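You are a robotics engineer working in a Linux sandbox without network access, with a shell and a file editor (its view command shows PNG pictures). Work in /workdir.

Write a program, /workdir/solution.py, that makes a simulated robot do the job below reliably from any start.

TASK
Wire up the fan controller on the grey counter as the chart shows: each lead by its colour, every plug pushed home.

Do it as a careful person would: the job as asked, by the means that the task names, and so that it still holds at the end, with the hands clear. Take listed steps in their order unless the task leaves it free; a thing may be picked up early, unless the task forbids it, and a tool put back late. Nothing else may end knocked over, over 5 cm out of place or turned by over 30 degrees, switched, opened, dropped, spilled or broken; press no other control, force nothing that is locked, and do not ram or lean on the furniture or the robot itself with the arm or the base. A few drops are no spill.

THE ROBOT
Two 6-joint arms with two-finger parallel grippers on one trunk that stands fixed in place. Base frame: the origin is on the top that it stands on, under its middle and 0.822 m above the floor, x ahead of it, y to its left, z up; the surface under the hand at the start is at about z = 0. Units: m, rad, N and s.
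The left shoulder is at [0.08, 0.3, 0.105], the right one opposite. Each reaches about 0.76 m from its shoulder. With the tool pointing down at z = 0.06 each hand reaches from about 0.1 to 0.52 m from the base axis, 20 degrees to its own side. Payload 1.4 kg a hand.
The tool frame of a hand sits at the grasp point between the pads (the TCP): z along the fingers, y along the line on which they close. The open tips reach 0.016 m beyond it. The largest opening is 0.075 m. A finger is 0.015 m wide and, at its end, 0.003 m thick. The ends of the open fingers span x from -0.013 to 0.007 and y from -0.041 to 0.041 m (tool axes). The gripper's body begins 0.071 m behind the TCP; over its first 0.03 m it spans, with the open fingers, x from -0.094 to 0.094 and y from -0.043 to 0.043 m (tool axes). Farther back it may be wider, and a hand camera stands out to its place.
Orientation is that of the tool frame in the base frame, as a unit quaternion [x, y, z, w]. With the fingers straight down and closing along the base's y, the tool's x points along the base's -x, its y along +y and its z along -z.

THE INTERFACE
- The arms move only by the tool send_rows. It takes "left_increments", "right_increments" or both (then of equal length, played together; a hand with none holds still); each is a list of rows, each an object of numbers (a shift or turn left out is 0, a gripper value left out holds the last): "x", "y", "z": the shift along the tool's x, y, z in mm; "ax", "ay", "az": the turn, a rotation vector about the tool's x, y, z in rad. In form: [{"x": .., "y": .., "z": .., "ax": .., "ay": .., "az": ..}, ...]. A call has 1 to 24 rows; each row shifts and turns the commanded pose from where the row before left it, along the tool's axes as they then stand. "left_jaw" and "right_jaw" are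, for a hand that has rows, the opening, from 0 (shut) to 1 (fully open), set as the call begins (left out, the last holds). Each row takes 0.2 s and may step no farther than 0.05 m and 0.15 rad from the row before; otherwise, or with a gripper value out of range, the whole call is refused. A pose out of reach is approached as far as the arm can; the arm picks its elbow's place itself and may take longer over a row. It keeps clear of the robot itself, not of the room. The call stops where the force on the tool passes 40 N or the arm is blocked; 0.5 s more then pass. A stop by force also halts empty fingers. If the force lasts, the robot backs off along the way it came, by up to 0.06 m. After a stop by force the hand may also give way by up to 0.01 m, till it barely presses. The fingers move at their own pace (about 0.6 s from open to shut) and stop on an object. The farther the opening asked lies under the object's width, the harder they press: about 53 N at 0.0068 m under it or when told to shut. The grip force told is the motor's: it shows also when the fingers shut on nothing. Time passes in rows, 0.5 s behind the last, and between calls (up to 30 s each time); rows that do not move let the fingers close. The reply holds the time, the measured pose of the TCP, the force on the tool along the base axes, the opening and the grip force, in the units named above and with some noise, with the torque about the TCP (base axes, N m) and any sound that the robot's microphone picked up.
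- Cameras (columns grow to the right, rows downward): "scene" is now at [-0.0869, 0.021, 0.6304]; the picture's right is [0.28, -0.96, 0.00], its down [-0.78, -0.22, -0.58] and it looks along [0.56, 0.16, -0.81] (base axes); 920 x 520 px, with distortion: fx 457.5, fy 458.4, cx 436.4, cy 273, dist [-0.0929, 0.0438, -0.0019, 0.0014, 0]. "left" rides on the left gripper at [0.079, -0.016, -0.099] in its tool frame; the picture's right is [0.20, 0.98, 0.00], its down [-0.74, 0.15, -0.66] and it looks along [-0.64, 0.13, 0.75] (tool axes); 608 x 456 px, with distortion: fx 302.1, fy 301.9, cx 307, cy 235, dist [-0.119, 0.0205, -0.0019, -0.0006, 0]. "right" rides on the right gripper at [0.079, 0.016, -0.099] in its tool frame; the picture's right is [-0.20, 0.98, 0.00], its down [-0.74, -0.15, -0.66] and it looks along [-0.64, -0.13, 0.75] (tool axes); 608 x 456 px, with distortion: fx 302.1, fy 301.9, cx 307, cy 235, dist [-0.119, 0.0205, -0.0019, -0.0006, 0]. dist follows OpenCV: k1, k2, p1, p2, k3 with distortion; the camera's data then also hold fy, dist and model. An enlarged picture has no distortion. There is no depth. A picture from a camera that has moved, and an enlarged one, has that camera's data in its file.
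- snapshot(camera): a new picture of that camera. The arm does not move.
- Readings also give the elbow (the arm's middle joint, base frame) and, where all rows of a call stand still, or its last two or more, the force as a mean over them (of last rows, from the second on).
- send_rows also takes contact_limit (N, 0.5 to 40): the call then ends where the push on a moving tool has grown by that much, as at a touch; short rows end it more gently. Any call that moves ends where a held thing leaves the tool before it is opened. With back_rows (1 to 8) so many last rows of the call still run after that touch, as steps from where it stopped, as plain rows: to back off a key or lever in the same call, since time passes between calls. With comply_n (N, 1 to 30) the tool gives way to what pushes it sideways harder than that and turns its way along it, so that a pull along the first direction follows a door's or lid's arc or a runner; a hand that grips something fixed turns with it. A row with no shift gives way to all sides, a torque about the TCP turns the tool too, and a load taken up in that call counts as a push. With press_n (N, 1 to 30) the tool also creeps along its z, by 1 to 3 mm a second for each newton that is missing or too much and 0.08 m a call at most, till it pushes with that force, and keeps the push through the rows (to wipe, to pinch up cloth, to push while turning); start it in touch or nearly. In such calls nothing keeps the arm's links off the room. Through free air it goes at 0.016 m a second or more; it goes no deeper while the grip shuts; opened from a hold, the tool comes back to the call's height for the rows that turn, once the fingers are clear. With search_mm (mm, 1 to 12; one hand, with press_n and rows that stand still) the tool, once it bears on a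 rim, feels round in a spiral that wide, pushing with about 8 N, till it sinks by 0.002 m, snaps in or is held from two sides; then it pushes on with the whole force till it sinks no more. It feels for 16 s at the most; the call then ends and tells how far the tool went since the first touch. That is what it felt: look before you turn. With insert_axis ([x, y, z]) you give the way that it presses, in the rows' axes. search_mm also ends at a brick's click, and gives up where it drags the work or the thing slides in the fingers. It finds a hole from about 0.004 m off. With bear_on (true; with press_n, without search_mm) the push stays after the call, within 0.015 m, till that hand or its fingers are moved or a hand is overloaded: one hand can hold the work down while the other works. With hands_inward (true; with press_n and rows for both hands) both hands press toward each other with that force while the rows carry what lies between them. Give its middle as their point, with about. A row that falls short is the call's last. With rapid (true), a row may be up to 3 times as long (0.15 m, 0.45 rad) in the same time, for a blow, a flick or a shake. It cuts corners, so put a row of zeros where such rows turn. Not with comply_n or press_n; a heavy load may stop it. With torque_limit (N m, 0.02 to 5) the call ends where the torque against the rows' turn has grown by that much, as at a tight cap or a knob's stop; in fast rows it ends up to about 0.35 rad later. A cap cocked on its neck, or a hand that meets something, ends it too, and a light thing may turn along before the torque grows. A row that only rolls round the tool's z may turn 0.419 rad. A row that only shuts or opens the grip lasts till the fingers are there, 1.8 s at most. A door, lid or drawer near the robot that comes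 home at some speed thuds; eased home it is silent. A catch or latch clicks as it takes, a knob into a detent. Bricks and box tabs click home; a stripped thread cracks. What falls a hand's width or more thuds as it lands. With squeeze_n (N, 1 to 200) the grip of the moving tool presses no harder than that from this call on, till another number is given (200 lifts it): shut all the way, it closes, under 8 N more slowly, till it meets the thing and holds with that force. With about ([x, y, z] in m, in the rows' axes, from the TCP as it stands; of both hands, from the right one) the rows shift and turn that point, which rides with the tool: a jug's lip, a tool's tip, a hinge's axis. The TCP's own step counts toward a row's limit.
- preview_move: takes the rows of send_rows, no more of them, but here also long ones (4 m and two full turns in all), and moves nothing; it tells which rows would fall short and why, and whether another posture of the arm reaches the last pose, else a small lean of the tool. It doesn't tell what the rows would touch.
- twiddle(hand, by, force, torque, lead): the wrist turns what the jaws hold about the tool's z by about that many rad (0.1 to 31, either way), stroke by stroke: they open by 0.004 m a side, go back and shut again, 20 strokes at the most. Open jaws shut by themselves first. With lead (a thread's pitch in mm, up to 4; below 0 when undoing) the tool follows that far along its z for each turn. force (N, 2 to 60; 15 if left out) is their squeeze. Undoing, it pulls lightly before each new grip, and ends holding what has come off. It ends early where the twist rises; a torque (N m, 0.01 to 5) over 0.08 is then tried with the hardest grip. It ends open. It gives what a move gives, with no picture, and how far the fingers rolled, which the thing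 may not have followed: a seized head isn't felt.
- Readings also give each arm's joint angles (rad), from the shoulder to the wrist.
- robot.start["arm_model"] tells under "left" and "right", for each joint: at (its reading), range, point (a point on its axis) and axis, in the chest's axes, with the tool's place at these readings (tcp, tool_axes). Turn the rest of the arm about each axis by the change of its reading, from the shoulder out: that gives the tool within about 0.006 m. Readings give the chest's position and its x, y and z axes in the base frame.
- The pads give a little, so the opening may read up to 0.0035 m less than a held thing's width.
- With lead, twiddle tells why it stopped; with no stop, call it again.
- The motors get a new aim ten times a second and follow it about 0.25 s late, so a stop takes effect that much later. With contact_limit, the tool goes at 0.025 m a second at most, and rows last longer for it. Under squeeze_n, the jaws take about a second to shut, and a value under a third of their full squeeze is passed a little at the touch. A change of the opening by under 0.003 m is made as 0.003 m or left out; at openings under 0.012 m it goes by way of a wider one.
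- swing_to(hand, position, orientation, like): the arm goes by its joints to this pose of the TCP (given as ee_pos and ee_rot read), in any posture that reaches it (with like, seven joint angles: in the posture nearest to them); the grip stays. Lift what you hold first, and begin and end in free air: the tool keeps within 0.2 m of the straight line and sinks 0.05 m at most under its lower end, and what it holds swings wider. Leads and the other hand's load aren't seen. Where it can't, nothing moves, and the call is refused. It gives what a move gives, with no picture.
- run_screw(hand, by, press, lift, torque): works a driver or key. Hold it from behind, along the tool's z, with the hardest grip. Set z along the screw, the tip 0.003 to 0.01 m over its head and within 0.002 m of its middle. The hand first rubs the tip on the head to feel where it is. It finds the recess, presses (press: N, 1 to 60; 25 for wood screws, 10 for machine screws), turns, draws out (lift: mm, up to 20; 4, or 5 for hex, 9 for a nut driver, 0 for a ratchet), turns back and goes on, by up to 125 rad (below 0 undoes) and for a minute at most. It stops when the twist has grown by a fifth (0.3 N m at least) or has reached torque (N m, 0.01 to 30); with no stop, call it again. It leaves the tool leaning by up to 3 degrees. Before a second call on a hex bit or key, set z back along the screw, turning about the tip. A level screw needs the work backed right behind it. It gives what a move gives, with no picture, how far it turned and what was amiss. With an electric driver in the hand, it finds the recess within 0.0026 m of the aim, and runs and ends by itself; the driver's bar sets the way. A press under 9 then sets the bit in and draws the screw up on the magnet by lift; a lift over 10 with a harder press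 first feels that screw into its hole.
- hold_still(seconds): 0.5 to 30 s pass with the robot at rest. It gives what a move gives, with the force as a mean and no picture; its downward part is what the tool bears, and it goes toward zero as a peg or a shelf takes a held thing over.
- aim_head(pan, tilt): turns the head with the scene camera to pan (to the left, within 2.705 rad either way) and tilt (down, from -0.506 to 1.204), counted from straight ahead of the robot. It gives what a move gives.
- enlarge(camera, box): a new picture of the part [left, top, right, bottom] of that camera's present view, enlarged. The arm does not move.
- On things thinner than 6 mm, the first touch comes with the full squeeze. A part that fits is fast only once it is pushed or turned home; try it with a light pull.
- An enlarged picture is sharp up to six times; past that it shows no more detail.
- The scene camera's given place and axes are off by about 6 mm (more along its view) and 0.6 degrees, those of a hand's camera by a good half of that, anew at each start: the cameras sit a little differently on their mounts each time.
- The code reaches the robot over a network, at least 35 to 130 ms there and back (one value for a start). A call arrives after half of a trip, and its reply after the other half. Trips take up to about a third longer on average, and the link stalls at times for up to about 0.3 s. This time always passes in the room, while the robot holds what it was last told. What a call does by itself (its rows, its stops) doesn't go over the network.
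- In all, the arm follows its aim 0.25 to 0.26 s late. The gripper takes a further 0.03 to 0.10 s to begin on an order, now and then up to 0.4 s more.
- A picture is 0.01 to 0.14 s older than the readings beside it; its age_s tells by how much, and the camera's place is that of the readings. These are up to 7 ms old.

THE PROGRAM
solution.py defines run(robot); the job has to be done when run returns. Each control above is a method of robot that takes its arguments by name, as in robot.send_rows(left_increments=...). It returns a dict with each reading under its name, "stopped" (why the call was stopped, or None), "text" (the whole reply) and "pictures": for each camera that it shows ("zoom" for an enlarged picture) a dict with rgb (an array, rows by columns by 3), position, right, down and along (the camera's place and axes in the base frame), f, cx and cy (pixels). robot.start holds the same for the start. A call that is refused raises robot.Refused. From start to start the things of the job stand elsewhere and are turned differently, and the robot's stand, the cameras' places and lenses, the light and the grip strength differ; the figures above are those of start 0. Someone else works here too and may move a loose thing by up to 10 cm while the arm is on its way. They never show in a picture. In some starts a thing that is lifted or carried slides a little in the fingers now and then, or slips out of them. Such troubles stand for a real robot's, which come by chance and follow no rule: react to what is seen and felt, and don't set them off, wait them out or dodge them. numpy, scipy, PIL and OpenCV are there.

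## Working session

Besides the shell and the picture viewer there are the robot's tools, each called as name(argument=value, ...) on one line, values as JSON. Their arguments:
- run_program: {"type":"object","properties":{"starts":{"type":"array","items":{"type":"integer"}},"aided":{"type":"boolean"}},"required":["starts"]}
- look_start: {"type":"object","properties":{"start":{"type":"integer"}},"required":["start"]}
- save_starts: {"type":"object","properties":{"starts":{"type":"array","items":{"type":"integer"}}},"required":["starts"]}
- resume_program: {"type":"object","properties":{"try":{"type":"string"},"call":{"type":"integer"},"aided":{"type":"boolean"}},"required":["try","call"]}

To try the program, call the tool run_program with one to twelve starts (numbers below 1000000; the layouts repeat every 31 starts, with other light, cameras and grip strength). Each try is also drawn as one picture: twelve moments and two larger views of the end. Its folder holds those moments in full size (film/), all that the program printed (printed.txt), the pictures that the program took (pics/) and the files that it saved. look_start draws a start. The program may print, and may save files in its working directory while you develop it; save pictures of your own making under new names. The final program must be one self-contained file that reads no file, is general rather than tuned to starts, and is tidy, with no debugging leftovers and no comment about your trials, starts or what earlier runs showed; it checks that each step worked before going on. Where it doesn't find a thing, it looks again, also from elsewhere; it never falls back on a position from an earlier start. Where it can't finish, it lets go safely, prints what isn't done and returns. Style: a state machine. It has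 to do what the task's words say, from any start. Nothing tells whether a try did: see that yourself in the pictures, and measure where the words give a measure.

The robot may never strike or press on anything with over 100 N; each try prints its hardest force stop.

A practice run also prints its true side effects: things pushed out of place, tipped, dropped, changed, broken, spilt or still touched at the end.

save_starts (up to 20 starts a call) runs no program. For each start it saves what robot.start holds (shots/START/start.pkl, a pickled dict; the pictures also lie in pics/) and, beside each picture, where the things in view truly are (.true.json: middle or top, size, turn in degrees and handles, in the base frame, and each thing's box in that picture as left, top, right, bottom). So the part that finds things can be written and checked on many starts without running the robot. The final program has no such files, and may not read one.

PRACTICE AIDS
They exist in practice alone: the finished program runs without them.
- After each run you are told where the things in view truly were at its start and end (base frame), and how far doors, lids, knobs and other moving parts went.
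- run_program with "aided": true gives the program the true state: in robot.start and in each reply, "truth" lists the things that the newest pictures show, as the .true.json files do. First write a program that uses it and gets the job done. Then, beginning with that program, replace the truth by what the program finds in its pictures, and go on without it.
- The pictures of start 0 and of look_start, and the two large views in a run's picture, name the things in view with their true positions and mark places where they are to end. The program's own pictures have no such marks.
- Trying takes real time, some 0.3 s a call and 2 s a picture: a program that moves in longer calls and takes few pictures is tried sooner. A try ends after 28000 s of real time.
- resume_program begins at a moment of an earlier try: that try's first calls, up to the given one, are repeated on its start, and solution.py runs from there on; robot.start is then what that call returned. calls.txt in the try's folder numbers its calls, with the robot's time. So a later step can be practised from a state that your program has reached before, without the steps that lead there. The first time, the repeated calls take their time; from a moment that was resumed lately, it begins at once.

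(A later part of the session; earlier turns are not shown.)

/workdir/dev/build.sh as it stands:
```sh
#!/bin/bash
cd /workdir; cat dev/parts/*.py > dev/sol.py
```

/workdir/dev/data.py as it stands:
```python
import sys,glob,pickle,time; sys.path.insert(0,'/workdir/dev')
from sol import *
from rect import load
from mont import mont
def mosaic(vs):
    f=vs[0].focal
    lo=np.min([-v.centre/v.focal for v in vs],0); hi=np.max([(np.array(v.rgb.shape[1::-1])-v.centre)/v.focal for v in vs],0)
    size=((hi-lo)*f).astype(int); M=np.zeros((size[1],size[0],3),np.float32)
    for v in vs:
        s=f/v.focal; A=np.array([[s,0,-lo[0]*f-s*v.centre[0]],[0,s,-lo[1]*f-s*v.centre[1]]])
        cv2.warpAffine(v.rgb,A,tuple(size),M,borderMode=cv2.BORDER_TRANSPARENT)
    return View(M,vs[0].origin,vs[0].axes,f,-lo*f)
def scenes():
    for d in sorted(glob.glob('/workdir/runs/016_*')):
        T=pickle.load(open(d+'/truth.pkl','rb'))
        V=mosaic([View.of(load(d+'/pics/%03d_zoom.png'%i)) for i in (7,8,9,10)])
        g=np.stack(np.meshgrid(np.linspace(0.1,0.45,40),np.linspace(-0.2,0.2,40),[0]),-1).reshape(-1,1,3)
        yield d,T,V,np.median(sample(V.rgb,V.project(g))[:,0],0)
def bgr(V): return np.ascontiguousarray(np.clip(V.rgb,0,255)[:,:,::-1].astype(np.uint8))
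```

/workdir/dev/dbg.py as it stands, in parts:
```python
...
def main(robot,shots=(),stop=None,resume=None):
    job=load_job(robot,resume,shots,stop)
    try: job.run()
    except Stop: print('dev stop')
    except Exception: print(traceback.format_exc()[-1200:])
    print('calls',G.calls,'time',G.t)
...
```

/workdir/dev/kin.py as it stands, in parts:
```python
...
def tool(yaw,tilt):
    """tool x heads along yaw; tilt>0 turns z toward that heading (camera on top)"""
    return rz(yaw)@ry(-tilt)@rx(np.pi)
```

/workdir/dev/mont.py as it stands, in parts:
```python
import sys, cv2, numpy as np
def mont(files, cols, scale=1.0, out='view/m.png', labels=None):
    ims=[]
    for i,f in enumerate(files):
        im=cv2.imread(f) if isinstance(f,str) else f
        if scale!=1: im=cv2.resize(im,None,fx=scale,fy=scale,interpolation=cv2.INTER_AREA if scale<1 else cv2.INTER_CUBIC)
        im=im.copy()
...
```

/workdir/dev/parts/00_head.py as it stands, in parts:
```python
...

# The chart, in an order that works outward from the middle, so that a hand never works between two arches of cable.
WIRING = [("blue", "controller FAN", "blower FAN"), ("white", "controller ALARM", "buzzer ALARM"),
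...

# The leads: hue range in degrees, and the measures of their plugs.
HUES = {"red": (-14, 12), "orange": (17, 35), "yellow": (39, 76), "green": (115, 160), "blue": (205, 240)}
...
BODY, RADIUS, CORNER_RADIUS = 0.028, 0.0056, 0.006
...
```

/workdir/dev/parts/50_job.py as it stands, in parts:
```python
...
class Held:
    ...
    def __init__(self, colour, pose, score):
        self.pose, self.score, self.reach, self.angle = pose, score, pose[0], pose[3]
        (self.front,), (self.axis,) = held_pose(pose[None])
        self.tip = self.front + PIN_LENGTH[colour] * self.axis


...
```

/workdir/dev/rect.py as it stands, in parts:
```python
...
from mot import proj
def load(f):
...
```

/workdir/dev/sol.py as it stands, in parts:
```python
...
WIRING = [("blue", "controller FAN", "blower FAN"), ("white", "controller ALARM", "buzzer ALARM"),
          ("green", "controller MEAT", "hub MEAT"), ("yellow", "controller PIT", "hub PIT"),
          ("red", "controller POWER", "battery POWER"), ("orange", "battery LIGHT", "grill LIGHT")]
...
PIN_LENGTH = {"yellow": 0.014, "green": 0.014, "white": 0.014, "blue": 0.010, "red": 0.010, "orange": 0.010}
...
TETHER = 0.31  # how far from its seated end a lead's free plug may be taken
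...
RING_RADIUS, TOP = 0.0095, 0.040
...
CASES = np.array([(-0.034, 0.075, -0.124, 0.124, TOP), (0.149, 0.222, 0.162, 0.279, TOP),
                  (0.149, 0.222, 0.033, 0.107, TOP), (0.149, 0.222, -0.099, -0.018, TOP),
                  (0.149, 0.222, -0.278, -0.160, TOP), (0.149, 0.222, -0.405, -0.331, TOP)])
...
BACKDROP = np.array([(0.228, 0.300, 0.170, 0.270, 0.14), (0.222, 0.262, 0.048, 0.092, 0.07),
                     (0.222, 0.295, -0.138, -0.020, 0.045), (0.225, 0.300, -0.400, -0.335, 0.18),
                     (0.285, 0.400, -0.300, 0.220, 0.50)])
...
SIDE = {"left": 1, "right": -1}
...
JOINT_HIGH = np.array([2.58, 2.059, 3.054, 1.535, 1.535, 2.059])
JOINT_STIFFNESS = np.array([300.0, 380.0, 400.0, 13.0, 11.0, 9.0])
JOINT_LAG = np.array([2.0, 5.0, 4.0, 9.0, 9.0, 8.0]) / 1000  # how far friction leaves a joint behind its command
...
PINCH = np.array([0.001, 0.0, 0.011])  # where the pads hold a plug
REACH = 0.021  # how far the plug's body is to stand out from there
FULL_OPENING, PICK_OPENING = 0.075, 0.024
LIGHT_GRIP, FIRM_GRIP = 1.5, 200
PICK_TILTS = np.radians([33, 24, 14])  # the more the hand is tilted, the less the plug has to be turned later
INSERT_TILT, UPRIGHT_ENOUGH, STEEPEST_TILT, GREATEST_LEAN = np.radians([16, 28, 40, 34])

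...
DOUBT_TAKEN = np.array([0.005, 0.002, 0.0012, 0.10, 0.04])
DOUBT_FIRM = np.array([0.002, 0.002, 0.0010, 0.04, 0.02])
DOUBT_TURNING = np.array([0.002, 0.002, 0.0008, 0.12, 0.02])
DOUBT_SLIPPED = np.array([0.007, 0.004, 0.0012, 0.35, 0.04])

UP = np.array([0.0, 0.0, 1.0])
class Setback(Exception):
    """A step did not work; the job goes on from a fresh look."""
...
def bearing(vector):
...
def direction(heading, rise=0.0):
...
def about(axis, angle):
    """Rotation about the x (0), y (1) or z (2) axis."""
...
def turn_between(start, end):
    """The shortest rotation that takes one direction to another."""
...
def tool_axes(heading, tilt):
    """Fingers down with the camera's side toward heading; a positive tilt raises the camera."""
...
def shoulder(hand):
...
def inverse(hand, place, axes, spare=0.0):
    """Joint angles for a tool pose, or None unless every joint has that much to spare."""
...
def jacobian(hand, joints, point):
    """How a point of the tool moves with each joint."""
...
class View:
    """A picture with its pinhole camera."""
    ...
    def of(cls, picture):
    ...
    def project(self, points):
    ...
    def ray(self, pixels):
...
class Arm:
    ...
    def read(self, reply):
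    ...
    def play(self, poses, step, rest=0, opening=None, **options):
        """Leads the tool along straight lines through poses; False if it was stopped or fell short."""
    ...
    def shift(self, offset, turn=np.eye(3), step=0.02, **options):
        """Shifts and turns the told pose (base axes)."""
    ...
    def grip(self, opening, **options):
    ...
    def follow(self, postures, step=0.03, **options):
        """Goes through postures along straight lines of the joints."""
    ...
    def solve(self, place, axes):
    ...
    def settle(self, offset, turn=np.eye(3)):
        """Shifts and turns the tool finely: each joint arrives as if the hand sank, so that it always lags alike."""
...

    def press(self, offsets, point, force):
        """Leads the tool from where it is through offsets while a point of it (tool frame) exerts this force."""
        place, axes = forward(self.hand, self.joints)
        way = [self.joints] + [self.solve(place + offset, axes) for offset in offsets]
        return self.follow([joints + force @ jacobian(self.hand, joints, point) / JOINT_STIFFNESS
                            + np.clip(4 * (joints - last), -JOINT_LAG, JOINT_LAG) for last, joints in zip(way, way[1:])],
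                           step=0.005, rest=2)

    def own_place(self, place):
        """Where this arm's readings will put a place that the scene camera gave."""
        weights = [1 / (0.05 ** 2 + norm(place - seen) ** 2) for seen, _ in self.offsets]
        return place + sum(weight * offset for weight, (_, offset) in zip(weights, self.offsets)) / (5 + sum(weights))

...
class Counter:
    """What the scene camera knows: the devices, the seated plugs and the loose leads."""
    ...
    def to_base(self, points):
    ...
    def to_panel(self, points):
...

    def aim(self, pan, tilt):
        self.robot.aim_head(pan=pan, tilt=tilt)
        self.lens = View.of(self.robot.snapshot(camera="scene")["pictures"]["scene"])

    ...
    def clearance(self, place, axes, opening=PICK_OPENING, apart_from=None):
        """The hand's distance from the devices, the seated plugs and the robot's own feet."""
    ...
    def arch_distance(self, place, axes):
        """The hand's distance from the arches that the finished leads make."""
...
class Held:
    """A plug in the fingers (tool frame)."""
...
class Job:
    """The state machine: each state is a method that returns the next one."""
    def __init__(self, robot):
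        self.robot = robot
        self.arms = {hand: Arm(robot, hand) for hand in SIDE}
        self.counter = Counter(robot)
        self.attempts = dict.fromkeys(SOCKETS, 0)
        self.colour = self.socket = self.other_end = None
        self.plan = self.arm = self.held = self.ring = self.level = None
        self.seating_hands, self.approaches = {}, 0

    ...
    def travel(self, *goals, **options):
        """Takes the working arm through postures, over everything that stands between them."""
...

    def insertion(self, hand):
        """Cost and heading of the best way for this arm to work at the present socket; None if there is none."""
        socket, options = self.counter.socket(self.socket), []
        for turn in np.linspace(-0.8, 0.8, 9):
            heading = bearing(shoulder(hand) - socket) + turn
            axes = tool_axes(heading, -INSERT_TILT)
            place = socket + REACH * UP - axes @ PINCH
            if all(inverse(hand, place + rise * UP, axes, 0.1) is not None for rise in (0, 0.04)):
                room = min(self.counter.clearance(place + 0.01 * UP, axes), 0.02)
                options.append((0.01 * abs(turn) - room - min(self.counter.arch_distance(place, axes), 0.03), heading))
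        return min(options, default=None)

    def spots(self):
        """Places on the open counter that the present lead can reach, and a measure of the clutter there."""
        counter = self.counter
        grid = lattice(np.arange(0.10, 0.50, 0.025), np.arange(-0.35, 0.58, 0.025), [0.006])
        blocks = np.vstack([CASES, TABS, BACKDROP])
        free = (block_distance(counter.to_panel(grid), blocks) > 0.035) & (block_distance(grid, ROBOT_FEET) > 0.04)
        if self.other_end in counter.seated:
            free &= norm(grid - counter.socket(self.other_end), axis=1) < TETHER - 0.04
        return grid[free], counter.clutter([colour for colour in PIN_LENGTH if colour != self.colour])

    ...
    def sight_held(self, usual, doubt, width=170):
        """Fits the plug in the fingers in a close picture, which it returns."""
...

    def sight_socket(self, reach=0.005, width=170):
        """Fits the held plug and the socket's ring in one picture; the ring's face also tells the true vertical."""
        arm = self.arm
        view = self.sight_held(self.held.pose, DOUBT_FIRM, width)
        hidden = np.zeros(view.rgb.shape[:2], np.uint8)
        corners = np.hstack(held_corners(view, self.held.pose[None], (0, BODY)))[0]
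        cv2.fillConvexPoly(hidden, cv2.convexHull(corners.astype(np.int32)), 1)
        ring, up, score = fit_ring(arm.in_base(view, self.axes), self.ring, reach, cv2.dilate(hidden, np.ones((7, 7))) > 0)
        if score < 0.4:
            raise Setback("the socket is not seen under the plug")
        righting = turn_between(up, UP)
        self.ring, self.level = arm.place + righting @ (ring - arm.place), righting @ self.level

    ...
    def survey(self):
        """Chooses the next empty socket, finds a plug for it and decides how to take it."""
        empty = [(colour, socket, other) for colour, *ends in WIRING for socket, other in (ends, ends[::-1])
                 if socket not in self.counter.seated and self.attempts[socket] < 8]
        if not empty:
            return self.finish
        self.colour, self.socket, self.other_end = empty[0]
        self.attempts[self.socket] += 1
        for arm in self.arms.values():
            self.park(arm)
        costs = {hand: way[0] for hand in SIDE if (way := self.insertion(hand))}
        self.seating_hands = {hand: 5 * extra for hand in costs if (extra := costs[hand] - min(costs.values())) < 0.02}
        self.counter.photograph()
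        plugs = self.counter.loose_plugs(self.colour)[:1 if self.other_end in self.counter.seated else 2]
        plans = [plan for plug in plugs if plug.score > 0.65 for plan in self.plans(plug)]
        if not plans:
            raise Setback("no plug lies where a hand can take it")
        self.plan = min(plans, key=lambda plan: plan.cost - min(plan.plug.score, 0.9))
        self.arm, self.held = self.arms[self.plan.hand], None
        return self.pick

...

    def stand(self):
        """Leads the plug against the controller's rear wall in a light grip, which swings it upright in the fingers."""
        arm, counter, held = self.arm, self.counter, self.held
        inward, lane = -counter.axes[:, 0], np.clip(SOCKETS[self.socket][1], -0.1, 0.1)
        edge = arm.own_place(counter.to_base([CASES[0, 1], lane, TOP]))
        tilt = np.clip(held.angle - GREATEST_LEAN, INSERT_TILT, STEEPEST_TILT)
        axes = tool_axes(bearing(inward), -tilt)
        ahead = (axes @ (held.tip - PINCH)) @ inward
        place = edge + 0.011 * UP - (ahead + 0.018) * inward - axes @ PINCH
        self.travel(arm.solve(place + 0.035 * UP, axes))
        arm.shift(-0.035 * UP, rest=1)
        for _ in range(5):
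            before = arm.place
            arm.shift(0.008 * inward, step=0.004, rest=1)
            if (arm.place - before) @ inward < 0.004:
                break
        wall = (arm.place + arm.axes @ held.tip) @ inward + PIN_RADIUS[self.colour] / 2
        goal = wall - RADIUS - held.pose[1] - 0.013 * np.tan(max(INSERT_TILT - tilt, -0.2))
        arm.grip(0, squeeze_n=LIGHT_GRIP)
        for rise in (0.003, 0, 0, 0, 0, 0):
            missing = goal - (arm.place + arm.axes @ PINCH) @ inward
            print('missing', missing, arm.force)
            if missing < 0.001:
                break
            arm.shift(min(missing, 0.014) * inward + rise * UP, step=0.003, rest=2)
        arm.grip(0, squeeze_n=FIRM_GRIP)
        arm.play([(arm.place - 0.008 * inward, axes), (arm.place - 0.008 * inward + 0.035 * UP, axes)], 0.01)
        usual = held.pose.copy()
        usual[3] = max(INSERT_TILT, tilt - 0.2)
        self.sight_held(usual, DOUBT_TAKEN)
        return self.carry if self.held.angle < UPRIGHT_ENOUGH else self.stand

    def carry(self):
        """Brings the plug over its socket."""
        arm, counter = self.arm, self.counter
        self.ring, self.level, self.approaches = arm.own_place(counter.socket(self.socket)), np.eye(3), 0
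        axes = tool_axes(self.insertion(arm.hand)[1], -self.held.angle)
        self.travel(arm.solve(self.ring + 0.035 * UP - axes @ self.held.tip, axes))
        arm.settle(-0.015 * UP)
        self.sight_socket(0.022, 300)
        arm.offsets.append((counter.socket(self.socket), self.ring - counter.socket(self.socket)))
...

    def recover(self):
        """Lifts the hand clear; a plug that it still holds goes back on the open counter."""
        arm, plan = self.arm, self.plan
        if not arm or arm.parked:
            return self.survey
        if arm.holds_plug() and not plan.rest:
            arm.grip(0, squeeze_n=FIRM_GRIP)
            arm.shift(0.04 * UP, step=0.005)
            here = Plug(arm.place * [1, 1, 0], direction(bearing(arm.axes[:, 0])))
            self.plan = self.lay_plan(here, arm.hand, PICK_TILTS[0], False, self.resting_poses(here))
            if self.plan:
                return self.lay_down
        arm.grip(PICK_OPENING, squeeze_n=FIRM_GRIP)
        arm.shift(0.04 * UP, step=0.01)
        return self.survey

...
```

```bash
cd /workdir && python - <<'E'
s=open('dev/parts/50_job.py').read()
a=s.index("    def insertion(self, hand):"); b=s.index("    def spots(self):")
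s=s[:a]+'''    def insertion(self, hand, tilts, margin):
        """Cost, heading and tilt of the best way for this arm to work at the present socket; None if there is none."""
        socket, options = self.counter.socket(self.socket), []
        home = bearing(shoulder(hand) - socket)
        for turn, tilt in product(np.linspace(-0.8, 0.8, 9), tilts):
            axes = tool_axes(home + turn, -tilt)
            place = socket + REACH * UP - axes @ PINCH
            if inverse(hand, place + 0.02 * UP - margin * direction(home), axes, 0.1) is not None:
                room = min(self.counter.clearance(place + 0.01 * UP, axes), 0.02)
                room += min(self.counter.arch_distance(place, axes), 0.03)
                options.append((0.01 * abs(turn) + 0.06 * tilt - room, home + turn, tilt))
        return min(options, default=None)

    def wall(self, angle):
        """The best case wall for turning the held plug to this angle: a point of its edge, the way in and the tilt."""
        arm, counter, options = self.arm, self.counter, []
        socket = counter.socket(self.socket)
        least = np.clip(self.held.angle - GREATEST_LEAN, angle, STEEPEST_TILT)
        for (edge, inward), tilt in product(counter.walls(), np.linspace(least, STEEPEST_TILT, 4)):
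            axes = tool_axes(bearing(inward), -tilt)
            start, end = (edge + 0.012 * UP + along * inward - axes @ PINCH for along in (-0.045, 0.005))
            if any(inverse(arm.hand, place, axes, 0.1) is None for place in (start, start + 0.035 * UP, end)):
                continue
            if min(counter.clearance(place + 0.01 * UP, axes, 0.012) for place in (start, end)) < 0.01:
                continue
            if self.other_end in counter.seated and norm(edge - counter.socket(self.other_end)) > TETHER - 0.03:
                continue
            detour = norm(edge - arm.place) + 2 * norm(edge - socket)
            options.append((detour + 0.5 * tilt - 8 * min(counter.arch_distance(end, axes), 0.03), edge, inward, tilt))
        if not options:
            raise Setback("there is no wall to stand the plug up against")
        return min(options, key=lambda option: option[0])[1:]

'''+s[b:]
s=s.replace('''        costs = {hand: way[0] for hand in SIDE if (way := self.insertion(hand))}
''','''        costs = {hand: way[0] for hand in SIDE if (way := self.insertion(hand, INSERT_TILTS, 0.012))}
''')
s=s.replace('''        righting = turn_between(up, UP)
''','''        righting = turn_between(up, UP) if levelling else np.eye(3)
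''').replace("def sight_socket(self, reach=0.005, width=170):","def sight_socket(self, reach=0.005, width=170, levelling=True):")
a=s.index("    def stand(self):"); b=s.index("    def recover(self):")
s=s[:a]+'''    def stand(self):
        """Leads the plug against a case's wall in a light grip, which swings it upright in the fingers."""
        arm, held = self.arm, self.held
        least = self.insertion(arm.hand, INSERT_TILTS, 0.012)[2]
        if held.angle < min(least + 0.35, STEEPEST_TILT + 0.1):
            return self.carry
        self.turnings += 1
        if self.turnings > 4:
            raise Setback("the plug does not turn in the fingers")
        edge, inward, tilt = self.wall(least + 0.12)
        angle, axes = max(least + 0.12, tilt - 0.35), tool_axes(bearing(inward), -tilt)
        place = arm.own_place(edge) + 0.011 * UP - axes @ PINCH - (axes @ (held.tip - PINCH) @ inward + 0.018) * inward
        self.travel(arm.solve(place + 0.035 * UP, axes))
        arm.shift(-0.035 * UP, rest=1)
        for _ in range(5):
            before = arm.place
            arm.shift(0.008 * inward, step=0.004, rest=1)
            if (arm.place - before) @ inward < 0.004:
                break
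        goal = (arm.place + arm.axes @ held.tip) @ inward - 0.002 - held.pose[1] - 0.014 * np.tan(angle - tilt)
        arm.grip(0, squeeze_n=LIGHT_GRIP)
        for rise in (0.003, 0, 0, 0, 0):
            missing = goal - (arm.place + arm.axes @ PINCH) @ inward
            if missing < 0.0008:
                break
            arm.shift(min(missing, 0.016) * inward + rise * UP, step=0.003, rest=2)
        arm.grip(0, squeeze_n=FIRM_GRIP)
        clear = arm.place - 0.008 * inward
        arm.play([(clear, axes), (clear + 0.035 * UP, axes)], 0.01)
        print("aimed", np.degrees([angle, tilt]).round(), self.counter.to_panel(edge).round(3))
        self.sight_held(np.array([*held.pose[:3], angle, *held.pose[4:]]), DOUBT_TAKEN)
        return self.stand

    def carry(self):
        """Brings the plug over its socket."""
        arm, counter = self.arm, self.counter
        self.ring, self.level, self.approaches = arm.own_place(counter.socket(self.socket)), np.eye(3), 0
        way = self.insertion(arm.hand, [self.held.angle], 0)
        if way is None:
            raise Setback("the socket is out of reach with this grip")
        axes = tool_axes(way[1], -self.held.angle)
        self.travel(arm.solve(self.ring + 0.03 * UP - axes @ self.held.tip, axes))
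        arm.settle(-0.012 * UP)
        self.sight_socket(0.022, 300)
        arm.offsets.append((counter.socket(self.socket), self.ring - counter.socket(self.socket)))
        return self.aim

    def aim(self):
        """Brings the pin's tip over the hole and sets the plug straight."""
        arm = self.arm
        self.approaches += 1
        if self.approaches > 6:
            raise Setback("the plug does not go in")
        for count in range(7):
            straight = self.lean < 0.025 + 0.005 * count
            if count and straight and self.miss < 0.0007 + 0.0001 * count and -0.007 < self.depth < -0.001:
                break
            turn = np.eye(3) if straight else turn_between(self.axes @ self.held.axis, -UP)
            arm.settle(self.ring + 0.004 * UP - arm.place - turn @ self.axes @ self.held.tip, turn)
            self.sight_socket()
        return self.push

    def push(self):
        """Pushes the plug home in short steps, hard only once its pin is seen to have entered."""
        arm, length = self.arm, PIN_LENGTH[self.colour]
        (above, axes), resting = arm.told, arm.force[2]
        mouth, arm.heard = above + self.depth * UP, ""
        for step, depth in enumerate(np.arange(0.001, length + 0.02, 0.002)):
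            arm.bear(mouth - depth * UP, axes, self.held.tip, max(arm.force[2] - resting + 3, 0) if step else 0)
            force = arm.force[2] - resting
            print(f"{depth * 1000:.0f}:{force:.0f}", "*" * ("snap" in arm.heard), end="")
            if step == 2:
                self.sight_socket(levelling=False)
                if self.depth < 0.0018 or self.miss > 0.002:
                    break
            if arm.stopped or force > (15 if "snap" in arm.heard else 23):
                arm.bear(mouth - (length - 0.002) * UP, axes, self.held.tip, 0)
                self.sight_socket(0.008, levelling=False)
                if self.depth > length - (0.003 if "snap" in arm.heard else 0.0012) and self.miss < 0.003:
                    self.counter.seated[self.socket] = self.colour
                    print("home", self.socket)
                    return self.release
                break
        print("failed", self.socket)
        for rise in (0.002, 0.008, 0.014):
            arm.play([(above + rise * UP, axes)], 0.003, rest=2)
            self.sight_socket(0.008, levelling=False)
            if self.depth < -0.002:
                break
        return self.aim if self.held.angle < STEEPEST_TILT + 0.1 else self.stand

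    def release(self):
        arm = self.arm
        arm.grip(PICK_OPENING)
        arm.shift(-0.08 * arm.axes[:, 2], step=0.01, contact_limit=5)
        return self.survey

'''+s[b:]
s=s.replace("self.seating_hands, self.approaches = {}, 0","self.seating_hands, self.turnings, self.approaches = {}, 0, 0").replace("self.arm, self.held = self.arms[self.plan.hand], None","self.arm, self.held, self.turnings = self.arms[self.plan.hand], None, 0").replace("self.attempts[socket] < 8","self.attempts[socket] < 12")
open('dev/parts/50_job.py','w').write(s)
h=open('dev/parts/00_head.py').read()
h=h.replace("INSERT_TILT, UPRIGHT_ENOUGH, STEEPEST_TILT, GREATEST_LEAN = np.radians([16, 28, 40, 34])","INSERT_TILTS = np.radians(np.arange(11, 37, 3))\nSTEEPEST_TILT, GREATEST_LEAN = np.radians([40, 34])").replace("DOUBT_TURNING = np.array([0.002, 0.002, 0.0008, 0.12, 0.02])\n","")
open('dev/parts/00_head.py','w').write(h)
r=open('dev/parts/30_arm.py').read()
a=r.index("    def press(self"); b=r.index("    def own_place")
r=r[:a]+'''    def bear(self, place, axes, point, force):
        """Goes toward a pose with the soft wrist braced for a downward push of a point of the tool."""
        joints = self.solve(place, axes)
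        joints[3:] -= force * jacobian(self.hand, joints, point)[2, 3:] / WRIST_STIFFNESS
        return self.follow([joints], step=0.003, rest=1)

'''+r[b:]
open('dev/parts/30_arm.py','w').write(r)
h=h.replace("JOINT_STIFFNESS = np.array([300.0, 380.0, 400.0, 13.0, 11.0, 9.0])","WRIST_STIFFNESS = np.array([13.0, 11.0, 9.0])")
open('dev/parts/00_head.py','w').write(h)
w=open('dev/parts/40_world.py').read()
w=w.replace('''    def aim(self, pan, tilt):''','''    def walls(self):
        """Points along the upper edges of the cases, each with the direction into its wall."""
        for x0, x1, y0, y1, top in CASES:
            for x in np.linspace(x0 + 0.022, x1 - 0.022, 3):
                yield self.to_base([x, y0, top]), self.axes[:, 1]
                yield self.to_base([x, y1, top]), -self.axes[:, 1]
            for y in np.linspace(y0 + 0.022, y1 - 0.022, 7):
                yield self.to_base([x1, y, top]), -self.axes[:, 0]

    def aim(self, pan, tilt):''')
open('dev/parts/40_world.py','w').write(w)
E
sh dev/build.sh; cat > /tmp/t.py <<'E'
import sys,time; sys.path.insert(0,'/workdir/dev')
from sol import *
import sol
class A: pass
for o in ((0.347,0.13),(0.286,0.138),(0.345,0.178),(0.343,0.234)):
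    j=Job.__new__(Job); j.counter=Counter(None); j.counter.origin=np.array([*o,0]); j.counter.axes=np.eye(3); print(o)
    for col,*ends in WIRING:
        for s,oth in (ends,ends[::-1]):
            j.colour,j.socket,j.other_end=col,s,oth; out=[]
            for hand in SIDE:
                w=j.insertion(hand,INSERT_TILTS,0.012)
                if w is None: continue
                j.arm=A(); j.arm.hand=hand; j.arm.place=np.array([0.22,0.1*SIDE[hand],0.05]); ws=[]
                for ang in (57,76):
                    j.held=Held(col,np.array([0.02,-0.002,0,np.radians(ang),0,0]),1)
                    try: e,i,t=j.wall(w[2]+0.12); ws.append('%s%d t%d'%((j.counter.to_panel(e)[:2]*1000).astype(int).tolist(),np.degrees(bearing(i)),np.degrees(t)))
                    except Setback: ws.append('X')
                out.append('%s %.0f h%d t%d %s'%(hand[0],w[0]*1000,np.degrees(w[1]),np.degrees(w[2]),' '.join(ws)))
            print(' ',s[-11:],' | '.join(out)); j.counter.seated[s]=col
E
time python /tmp/t.py
```

```text
(0.347, 0.13)
  troller FAN l -38 h142 t11 [-12, -124]90 t23 [-12, -124]90 t40 | r -32 h-127 t17 [75, -102]-180 t29 [75, -68]-180 t40
  blower FAN l -23 h153 t26 [75, -68]-180 t32 [75, -102]-180 t40
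  oller ALARM l -13 h183 t11 [75, 34]-180 t23 [75, 34]-180 t40 | r 2 h-158 t26 [75, -102]-180 t32 [75, -102]-180 t40
  uzzer ALARM l -32 h168 t17 [171, 33]90 t29 [171, 33]90 t40
  roller MEAT l -7 h191 t11 [75, 102]-180 t23 [75, 102]-180 t40 | r 18 h-143 t35 [75, -102]-180 t40 [75, -102]-180 t40
  hub MEAT l -15 h-177 t32 [75, 102]-180 t38 [75, 102]-180 t40
  troller PIT l 2 h212 t11 [-12, 124]-90 t23 [75, 102]-180 t40
  hub PIT l -9 h-181 t32 [75, -102]-180 t38 [75, -102]-180 t40
  oller POWER l -18 h113 t11 [75, -102]-180 t23 [75, -102]-180 t40 | r -6 h-176 t11 [75, -102]-180 t28 [75, -102]-180 t40
  ttery POWER r -23 h-153 t26 [75, -102]-180 t32 X
  ttery LIGHT r -20 h-158 t23 [171, -331]-90 t29 [171, -331]-90 t40
  grill LIGHT r -3 h-172 t35 [171, -331]-90 t40 [171, -331]-90 t40
(0.286, 0.138)
  troller FAN l -38 h136 t11 [-12, -124]90 t23 [-12, -124]90 t40 | r -38 h-120 t11 [75, -102]-180 t23 [75, -68]-180 t40
  blower FAN l -35 h151 t14 [170, -99]90 t23 [170, -99]90 t40 | r -16 h-137 t32 [75, -102]-180 t38 [75, -102]-180 t40
  oller ALARM l -12 h190 t11 [75, 34]-180 t23 [75, 34]-180 t40 | r -3 h-151 t20 [75, -102]-180 t26 [75, -102]-180 t40
  uzzer ALARM l -38 h167 t11 [170, 33]90 t23 [170, 33]90 t40
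  roller MEAT l -6 h188 t11 [75, 102]-180 t23 [75, 102]-180 t40 | r 13 h-137 t29 [75, -102]-180 t35 [75, -102]-180 t40
  hub MEAT l -14 h-175 t32 [170, 162]90 t38 [170, 162]90 t40
  troller PIT l 2 h210 t11 [-12, 124]-90 t23 [75, 102]-180 t40
  hub PIT l -9 h-190 t35 [75, -102]-180 t40 [75, -102]-180 t40
  oller POWER l -20 h107 t11 [75, -102]-180 t23 [75, -102]-180 t40 | r -8 h-112 t35 [75, -102]-180 t40 [75, -102]-180 t40
  ttery POWER l -20 h139 t29 [52, -124]90 t40 [52, -124]90 t40 | r -32 h-148 t17 [170, -160]-90 t29 [170, -160]-90 t40
  ttery LIGHT r -31 h-154 t11 [170, -331]-90 t23 [170, -331]-90 t40
  grill LIGHT r -3 h-181 t35 [170, -331]-90 t40 [170, -331]-90 t40
(0.345, 0.178)
  troller FAN l -38 h148 t11 [-12, -124]90 t23 [-12, -124]90 t40 | r -26 h-123 t23 [75, -102]-180 t36 [75, -102]-180 t40
  blower FAN l -29 h158 t20 [75, -68]-180 t26 [171, -99]90 t40
  oller ALARM l -14 h191 t11 [75, 34]-180 t23 [75, 34]-180 t40 | r 16 h-132 t32 [75, -102]-180 t38 [75, -102]-180 t40
  uzzer ALARM l -35 h173 t14 [171, 33]90 t28 [171, 33]90 t40
  roller MEAT l -8 h188 t11 [75, 102]-180 t23 [75, 102]-180 t40
  hub MEAT l -13 h-171 t35 [75, 102]-180 t40 [75, 102]-180 t40
  troller PIT l 0 h209 t11 [-12, 124]-90 t23 [75, 102]-180 t40
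  hub PIT l -9 h-187 t35 [52, 124]-90 t40 [52, 124]-90 t40
  oller POWER l -18 h107 t11 [75, -102]-180 t23 [75, -102]-180 t40 | r -6 h-115 t35 [75, -102]-180 t40 [75, -102]-180 t40
  ttery POWER l -13 h146 t35 [52, -124]90 t40 [52, -124]90 t40 | r -16 h-148 t32 X X
  ttery LIGHT r -20 h-153 t26 [171, -331]-90 t32 [171, -331]-90 t40
  grill LIGHT r -3 h-178 t35 [171, -331]-90 t40 [171, -331]-90 t40
(0.343, 0.234)
  troller FAN l -38 h157 t11 [-12, -124]90 t23 [-12, -124]90 t40 | r -16 h-120 t32 [170, -331]-90 t38 [170, -331]-90 t40
  blower FAN l -32 h164 t17 [75, -68]-180 t23 [170, -99]90 t40
  oller ALARM l -17 h189 t11 [75, 34]-180 t23 [75, 34]-180 t40
  uzzer ALARM l -35 h-179 t14 [75, 34]-180 t23 [75, 68]-180 t40
  roller MEAT l -10 h188 t11 [75, 102]-180 t23 [75, 102]-180 t40
  hub MEAT l -12 h-176 t32 [75, 102]-180 t38 [75, 102]-180 t40
  troller PIT l -2 h-150 t11 [-12, 123]-90 t23 [75, 102]-180 t40
  hub PIT l -7 h-181 t32 [75, -102]-180 t38 [75, -102]-180 t40
  oller POWER l -16 h149 t11 [-12, -124]90 t28 [75, -102]-180 t40 | r -8 h-111 t35 [170, -331]-90 t40 [170, -331]-90 t40
  ttery POWER l -20 h151 t29 [52, -124]90 t40 [52, -124]90 t40
  ttery LIGHT l 2 h168 t35 [52, -124]90 t40 [52, -124]90 t40 | r -15 h-148 t29 [170, -331]-90 t35 [170, -331]-90 t40
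  grill LIGHT r -1 h-171 t35 [170, -331]-90 t40 [170, -331]-90 t40
real	0m7.738s
user	0m7.605s
sys	0m0.104s
```

```bash
cd /workdir && python - <<'E'
import sys; sys.path.insert(0,'/workdir/dev')
from data import *
j,*cam=pickle.load(open(glob.glob('runs/032_start0/st/view*.pkl')[0],'rb'))[0]
im=cv2.imdecode(j,1); print(im.shape)
V=View(im[:,:,::-1].astype(np.float32),*cam); c=Counter(None); c.origin=np.array([0.3406,0.1399,0]); c.axes=about(2,np.radians(0.4))
for x0,x1,y0,y1,t in BACKDROP[:4]:
    P=V.project(c.to_base([(x0,y0,t),(x0,y1,t),(x1,y1,t),(x1,y0,t)])).astype(np.int32); cv2.polylines(im,[P],True,(255,0,255),1)
cv2.imwrite('view/m0.png',im[:int(im.shape[0]*0.75)])
E
```

```text
(1018, 1740, 3)
```

View /workdir/view/m0.png

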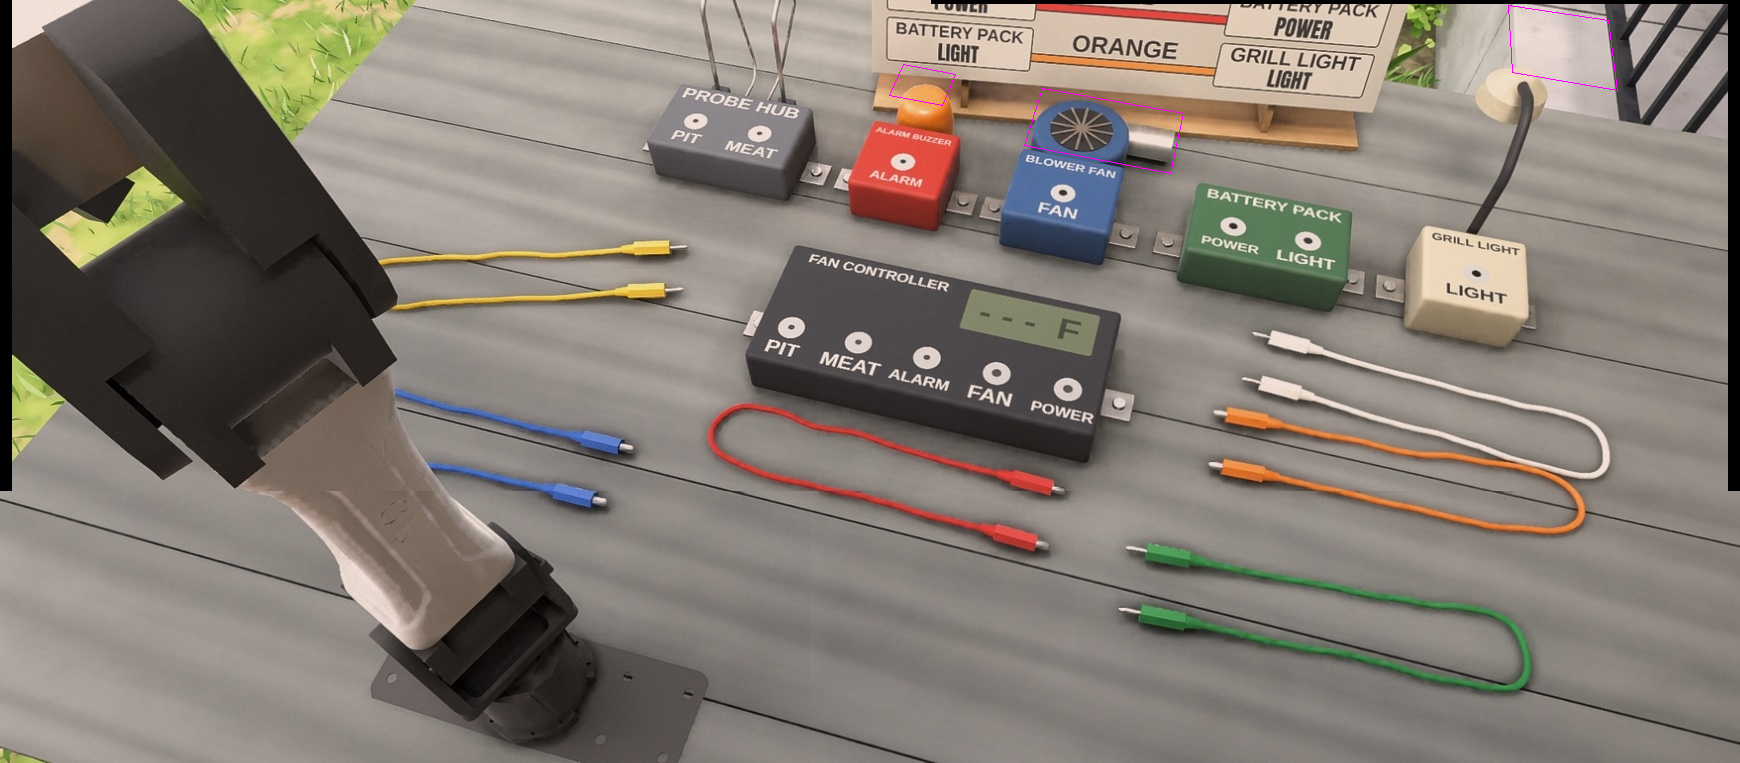

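```bash
cd /workdir && python - <<'E'
s=open('dev/parts/50_job.py').read()
a=s.index("    def insertion(self, hand, tilts, margin):"); b=s.index("    def spots(self):")
s=s[:a]+'''    def insertions(self, hand, tilts, margin):
        """Cost, heading and tilt of the ways for this arm to work at the present socket, the best first."""
        socket, options = self.counter.socket(self.socket), []
        home = bearing(shoulder(hand) - socket)
        for turn, tilt in product(np.linspace(-0.8, 0.8, 9), tilts):
            axes = tool_axes(home + turn, -tilt)
            place = socket + REACH * UP - axes @ PINCH
            room = min(self.counter.clearance(place + 0.01 * UP, axes), 0.02)
            if room > margin / 2 and inverse(hand, place + 0.02 * UP - margin * direction(home), axes, 0.1) is not None:
                room += min(self.counter.arch_distance(place, axes), 0.03)
                options.append((0.01 * abs(turn) + 0.06 * tilt - room, home + turn, tilt))
        return sorted(options)

    def wall(self):
        """The best case wall for turning the held plug: a point of its edge, the way into it and the tool's tilt."""
        arm, counter, options = self.arm, self.counter, []
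        socket = counter.socket(self.socket)
        least = np.clip(self.held.angle - GREATEST_LEAN, INSERT_TILTS[1], STEEPEST_TILT)
        for (edge, inward), tilt in product(counter.walls(), np.linspace(least, STEEPEST_TILT, 4)):
            axes = tool_axes(bearing(inward), -tilt)
            start, end = (edge + 0.012 * UP + along * inward - axes @ PINCH for along in (-0.04, 0))
            if (any(inverse(arm.hand, place, axes, 0.1) is None for place in (start, start + 0.035 * UP, end))
                    or min(counter.clearance(place + 0.01 * UP, axes, 0.012) for place in (start, end)) < 0.01
                    or self.other_end in counter.seated and norm(edge - counter.socket(self.other_end)) > TETHER + 0.02):
                continue
            detour = norm(edge - arm.place) + 2 * norm(edge - socket)
            options.append((detour + 0.5 * tilt - 8 * min(counter.arch_distance(end, axes), 0.03), edge, inward, tilt))
        if not options:
            raise Setback("there is no wall to stand the plug up against")
        return min(options, key=lambda option: option[0])[1:]

'''+s[b:]
s=s.replace('''        costs = {hand: way[0] for hand in SIDE if (way := self.insertion(hand, INSERT_TILTS, 0.012))}
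''','''        costs = {hand: ways[0][0] for hand in SIDE if (ways := self.insertions(hand, INSERT_TILTS, 0.012))}
''')
s=s.replace("least = self.insertion(arm.hand, INSERT_TILTS, 0.012)[2]","least = min(tilt for _, _, tilt in self.insertions(arm.hand, INSERT_TILTS, 0.012))")
s=s.replace("self.wall(least + 0.12)","self.wall()")
s=s.replace('''        way = self.insertion(arm.hand, [self.held.angle], 0)
        if way is None:''','''        ways = self.insertions(arm.hand, [self.held.angle], 0)
        if not ways:''').replace("tool_axes(way[1], -self.held.angle)","tool_axes(ways[0][1], -self.held.angle)")
s=s.replace("(axes @ (held.tip - PINCH) @ inward + 0.018) * inward","(held.standoff(held.angle - tilt) + 0.016) * inward")
s=s.replace("goal = (arm.place + arm.axes @ held.tip) @ inward - 0.002 - held.pose[1] - 0.014 * np.tan(angle - tilt)",
 "goal = (arm.place + arm.axes @ PINCH) @ inward + held.standoff(held.angle - tilt) - held.standoff(angle - tilt) + 0.002")
s=s.replace('''        self.tip = self.front + PIN_LENGTH[colour] * self.axis
''','''        self.length = self.reach + PIN_LENGTH[colour]
        self.tip = self.front + PIN_LENGTH[colour] * self.axis

    def standoff(self, lean):
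        """How far the pinch is from a wall that the plug leans on: by its tip, its front or its side."""
        return max(along * np.sin(lean) + radius
                   for along, radius in ((self.length, 0.0018), (self.reach, CORNER_RADIUS), (0.014, CORNER_RADIUS)))
''')
open('dev/parts/50_job.py','w').write(s)
h=open('dev/parts/00_head.py').read()
a=h.index("# The chart"); b=h.index("# The leads")
h=h[:a]+'''# The chart, in an order that keeps the finished arches of cable on the far side of the working arm.
WIRING = [("red", "controller POWER", "battery POWER"), ("blue", "controller FAN", "blower FAN"),
          ("white", "controller ALARM", "buzzer ALARM"), ("green", "controller MEAT", "hub MEAT"),
          ("yellow", "controller PIT", "hub PIT"), ("orange", "battery LIGHT", "grill LIGHT")]

'''+h[b:]
open('dev/parts/00_head.py','w').write(h)
t=open('/tmp/t.py').read()
t=t.replace("w=j.insertion(hand,INSERT_TILTS,0.012)","W=j.insertions(hand,INSERT_TILTS,0.012); w=W[0] if W else None").replace("j.wall(w[2]+0.12)","j.wall()").replace("np.degrees(w[2]),' '","np.degrees(min(x[2] for x in W)),' '").replace("(0.286,0.138),","")
open('/tmp/t.py','w').write(t)
E
sh dev/build.sh; python /tmp/t.py;  cat > solution.py <<'E'
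import sys; sys.path.insert(0,'/workdir/dev')
import dbg
def run(robot): dbg.main(robot,shots=('release',),stop=lambda j,n:sum(j.attempts.values())>=30)
E
```

```text
(0.347, 0.13)
  oller POWER l -38 h136 t11 [-12, -124]90 t23 [-12, -124]90 t40 | r -38 h-131 t11 [75, -102]-180 t28 [75, -102]-180 t40
  ttery POWER r -23 h-153 t26 [75, -102]-180 t28 [75, -68]-180 t40
  troller FAN l -18 h176 t11 [75, -34]-180 t23 [75, -34]-180 t40 | r -13 h-104 t17 [75, -34]-180 t40 [75, -34]-180 t40
  blower FAN l -23 h153 t26 [75, -34]-180 t23 [75, 0]-180 t40
  oller ALARM l -13 h183 t11 [75, 34]-180 t23 [75, 34]-180 t40 | r 2 h-158 t23 [75, -102]-180 t28 [171, -331]-90 t40
  uzzer ALARM l -32 h168 t17 [171, 33]90 t28 [171, 33]90 t40
  roller MEAT l -7 h191 t11 [75, 102]-180 t23 [75, 102]-180 t40 | r 18 h-143 t32 [75, -102]-180 t28 [171, -331]-90 t40
  hub MEAT l -15 h-177 t26 [75, 102]-180 t23 [75, 102]-180 t40
  troller PIT l 2 h212 t11 [-12, 124]-90 t23 [75, 102]-180 t40
  hub PIT l -9 h-181 t23 [171, 279]-90 t28 [52, -124]90 t40
  ttery LIGHT r -20 h-158 t23 [171, -331]-90 t28 [171, -331]-90 t40
  grill LIGHT r -3 h-172 t35 [171, -331]-90 t28 [171, -331]-90 t40
(0.345, 0.178)
  oller POWER l -38 h142 t11 [-12, -124]90 t23 [-12, -124]90 t40 | r -35 h-127 t14 [75, -102]-180 t34 [75, -102]-180 t40
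  ttery POWER l -13 h146 t35 [52, -124]90 t23 [52, -124]90 t40 | r -16 h-148 t32 [171, -331]-90 t28 [171, -331]-90 t40
  troller FAN l -20 h183 t11 [75, -34]-180 t23 [75, -34]-180 t40 | r -2 h-169 t23 [75, -102]-180 t34 [171, -331]-90 t40
  blower FAN l -29 h158 t20 [75, -34]-180 t23 [171, -99]90 t40
  oller ALARM l -14 h191 t11 [75, 34]-180 t23 [75, 34]-180 t40 | r 16 h-132 t32 [75, -102]-180 t34 [171, -331]-90 t40
  uzzer ALARM l -35 h173 t14 [171, 33]90 t28 [171, 33]90 t40
  roller MEAT l -8 h188 t11 [75, 102]-180 t23 [75, 102]-180 t40
  hub MEAT l -13 h-171 t26 [75, 102]-180 t23 [75, 102]-180 t40
  troller PIT l 0 h209 t11 [-12, 124]-90 t23 [75, 102]-180 t40
  hub PIT l -9 h-187 t23 [171, 279]-90 t28 [52, 124]-90 t40
  ttery LIGHT r -20 h-153 t26 [171, -331]-90 t28 [171, -331]-90 t40
  grill LIGHT r -3 h-178 t35 [171, -331]-90 t28 [171, -331]-90 t40
(0.343, 0.234)
  oller POWER l -38 h149 t11 [-12, -124]90 t23 [-12, -124]90 t40 | r -23 h-123 t26 [170, -331]-90 t34 [170, -331]-90 t40
  ttery POWER l -20 h151 t29 [52, -124]90 t23 [52, -124]90 t40
  troller FAN l -22 h180 t11 [75, -34]-180 t23 [75, -34]-180 t40 | r 17 h-143 t32 [170, -331]-90 t34 [170, -331]-90 t40
  blower FAN l -32 h164 t17 [170, -99]90 t28 [170, -99]90 t40
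  oller ALARM l -17 h189 t11 [75, 34]-180 t23 [75, 34]-180 t40
  uzzer ALARM l -35 h-179 t14 [75, 34]-180 t23 [75, 34]-180 t40
  roller MEAT l -10 h188 t11 [75, 102]-180 t23 [75, 102]-180 t40
  hub MEAT l -12 h-176 t23 [75, 102]-180 t23 [75, 102]-180 t40
  troller PIT l -2 h-150 t11 [-12, 123]-90 t23 [75, 102]-180 t40
  hub PIT l -7 h-181 t23 [52, 123]-90 t23 [52, 123]-90 t40
  ttery LIGHT l 2 h168 t32 [75, -102]-180 t23 [52, -124]90 t40 | r -15 h-148 t29 [170, -331]-90 t34 [170, -331]-90 t40
  grill LIGHT r -1 h-171 t35 [170, -331]-90 t34 [170, -331]-90 t40
```

```bash
cd /workdir && python - <<'E'
import sys; sys.path.insert(0,'/workdir/dev')
from data import *
ims=[]
for s,o in ((0,(0.342,0.141)),(6,(0.339,0.233)),(18,(0.288,0.137))):
    st=pickle.load(open('/workdir/shots/%d/start.pkl'%s,'rb')); c=Counter(None); c.origin=np.array([*o,0]); c.axes=np.eye(3)
    for cam in ('right','left'):
        V=View.of(st['pictures'][cam]); im=bgr(V)
        for x0,x1,y0,y1,t in BACKDROP[[0,3]]:
            for z in (TOP,t):
                P=V.project(c.to_base([(x0,y0,z),(x0,y1,z),(x1,y1,z),(x1,y0,z)])).astype(np.int32); cv2.polylines(im,[P],True,(255,0,255),1)
        ims.append(im[:300])
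cv2.imwrite('view/m0.png',np.vstack([np.hstack(ims[i:i+2]) for i in (0,2,4)]))
E
```

```text
(no output)
```

View /workdir/view/m0.png

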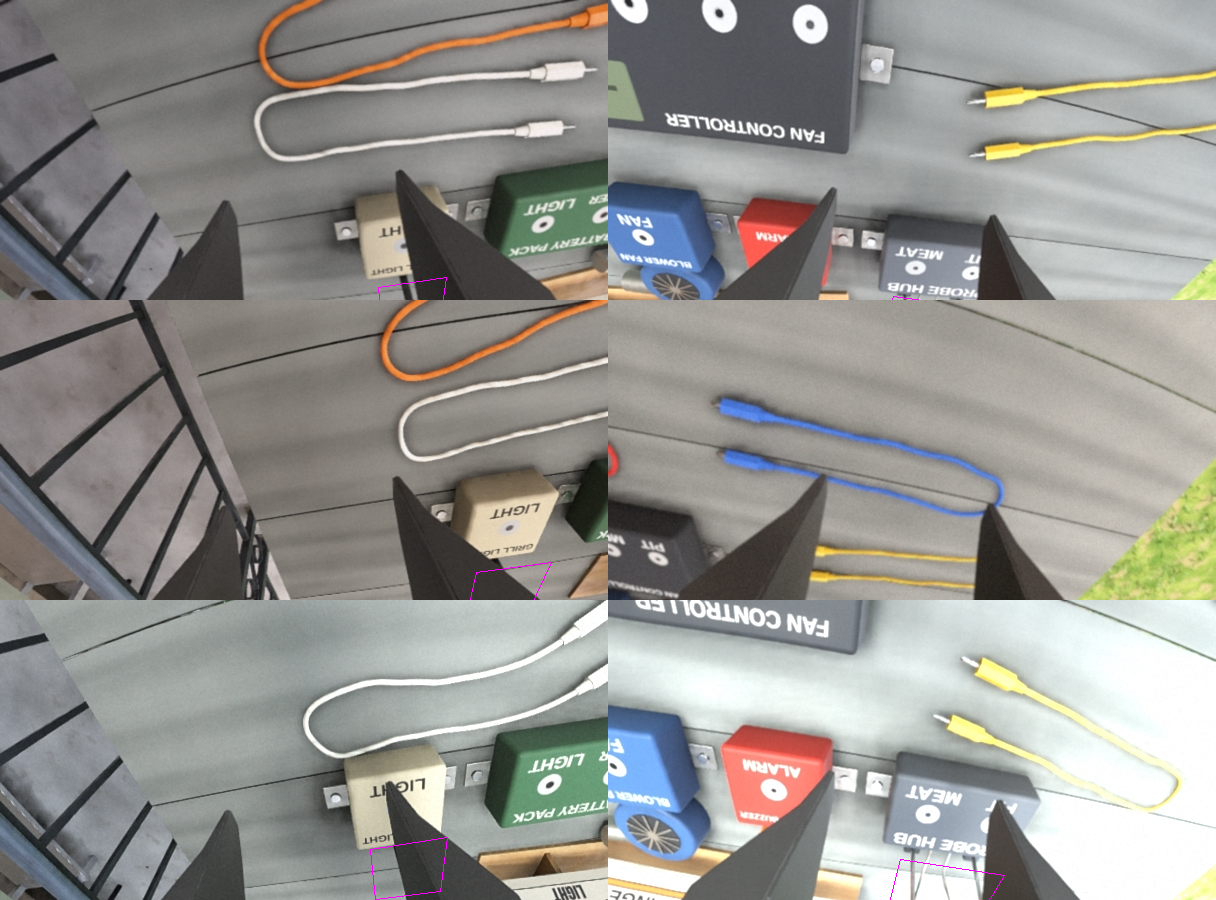

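```bash
cd /workdir && python - <<'E'
import sys; sys.path.insert(0,'/workdir/dev')
from data import *
np.set_printoptions(precision=3,suppress=True)
j,*cam=pickle.load(open(glob.glob('runs/032_start0/st/view*.pkl')[0],'rb'))[0]
V=View(np.zeros((2,2,3)),*cam); c=Counter(None); c.origin=np.array([0.3406,0.1399,0]); c.axes=about(2,np.radians(0.4))
def hit(u,y):
    o=c.to_panel(V.origin); r=V.ray(np.array(u,float))@c.axes; return o+r*(y-o[1])/r[1]
for u in [(1478,230),(1505,190),(1527,130),(1524,92),(1511,95),(1485,105),(1478,95),(1545,100)]: print(u,hit(u,-0.369))
for u,y in [((720,90),0.249),((712,60),0.249),((703,5),0.249),((781,102),0.193),((777,60),0.193),((779,5),0.193)]: print(u,hit(u,y))
ims=[]
for s in (0,6,18):
    st=pickle.load(open('/workdir/shots/%d/start.pkl'%s,'rb')); ims.append(bgr(View.of(st['pictures']['scene']))[:230,180:800])
cv2.imwrite('view/m0.png',cv2.resize(np.vstack(ims),None,fx=1.5,fy=1.5,interpolation=cv2.INTER_CUBIC))
E
```

```text
(1478, 230) [ 0.221 -0.369  0.047]
(1505, 190) [ 0.218 -0.369  0.091]
(1527, 130) [ 0.241 -0.369  0.126]
(1524, 92) [ 0.284 -0.369  0.126]
(1511, 95) [ 0.305 -0.369  0.107]
(1485, 105) [ 0.346 -0.369  0.064]
(1478, 95) [ 0.374 -0.369  0.052]
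(1545, 100) [ 0.242 -0.369  0.152]
(720, 90) [0.235 0.249 0.031]
(712, 60) [0.231 0.249 0.065]
(703, 5) [0.234 0.249 0.115]
(781, 102) [0.234 0.193 0.032]
(777, 60) [0.237 0.193 0.072]
(779, 5) [0.255 0.193 0.112]
```

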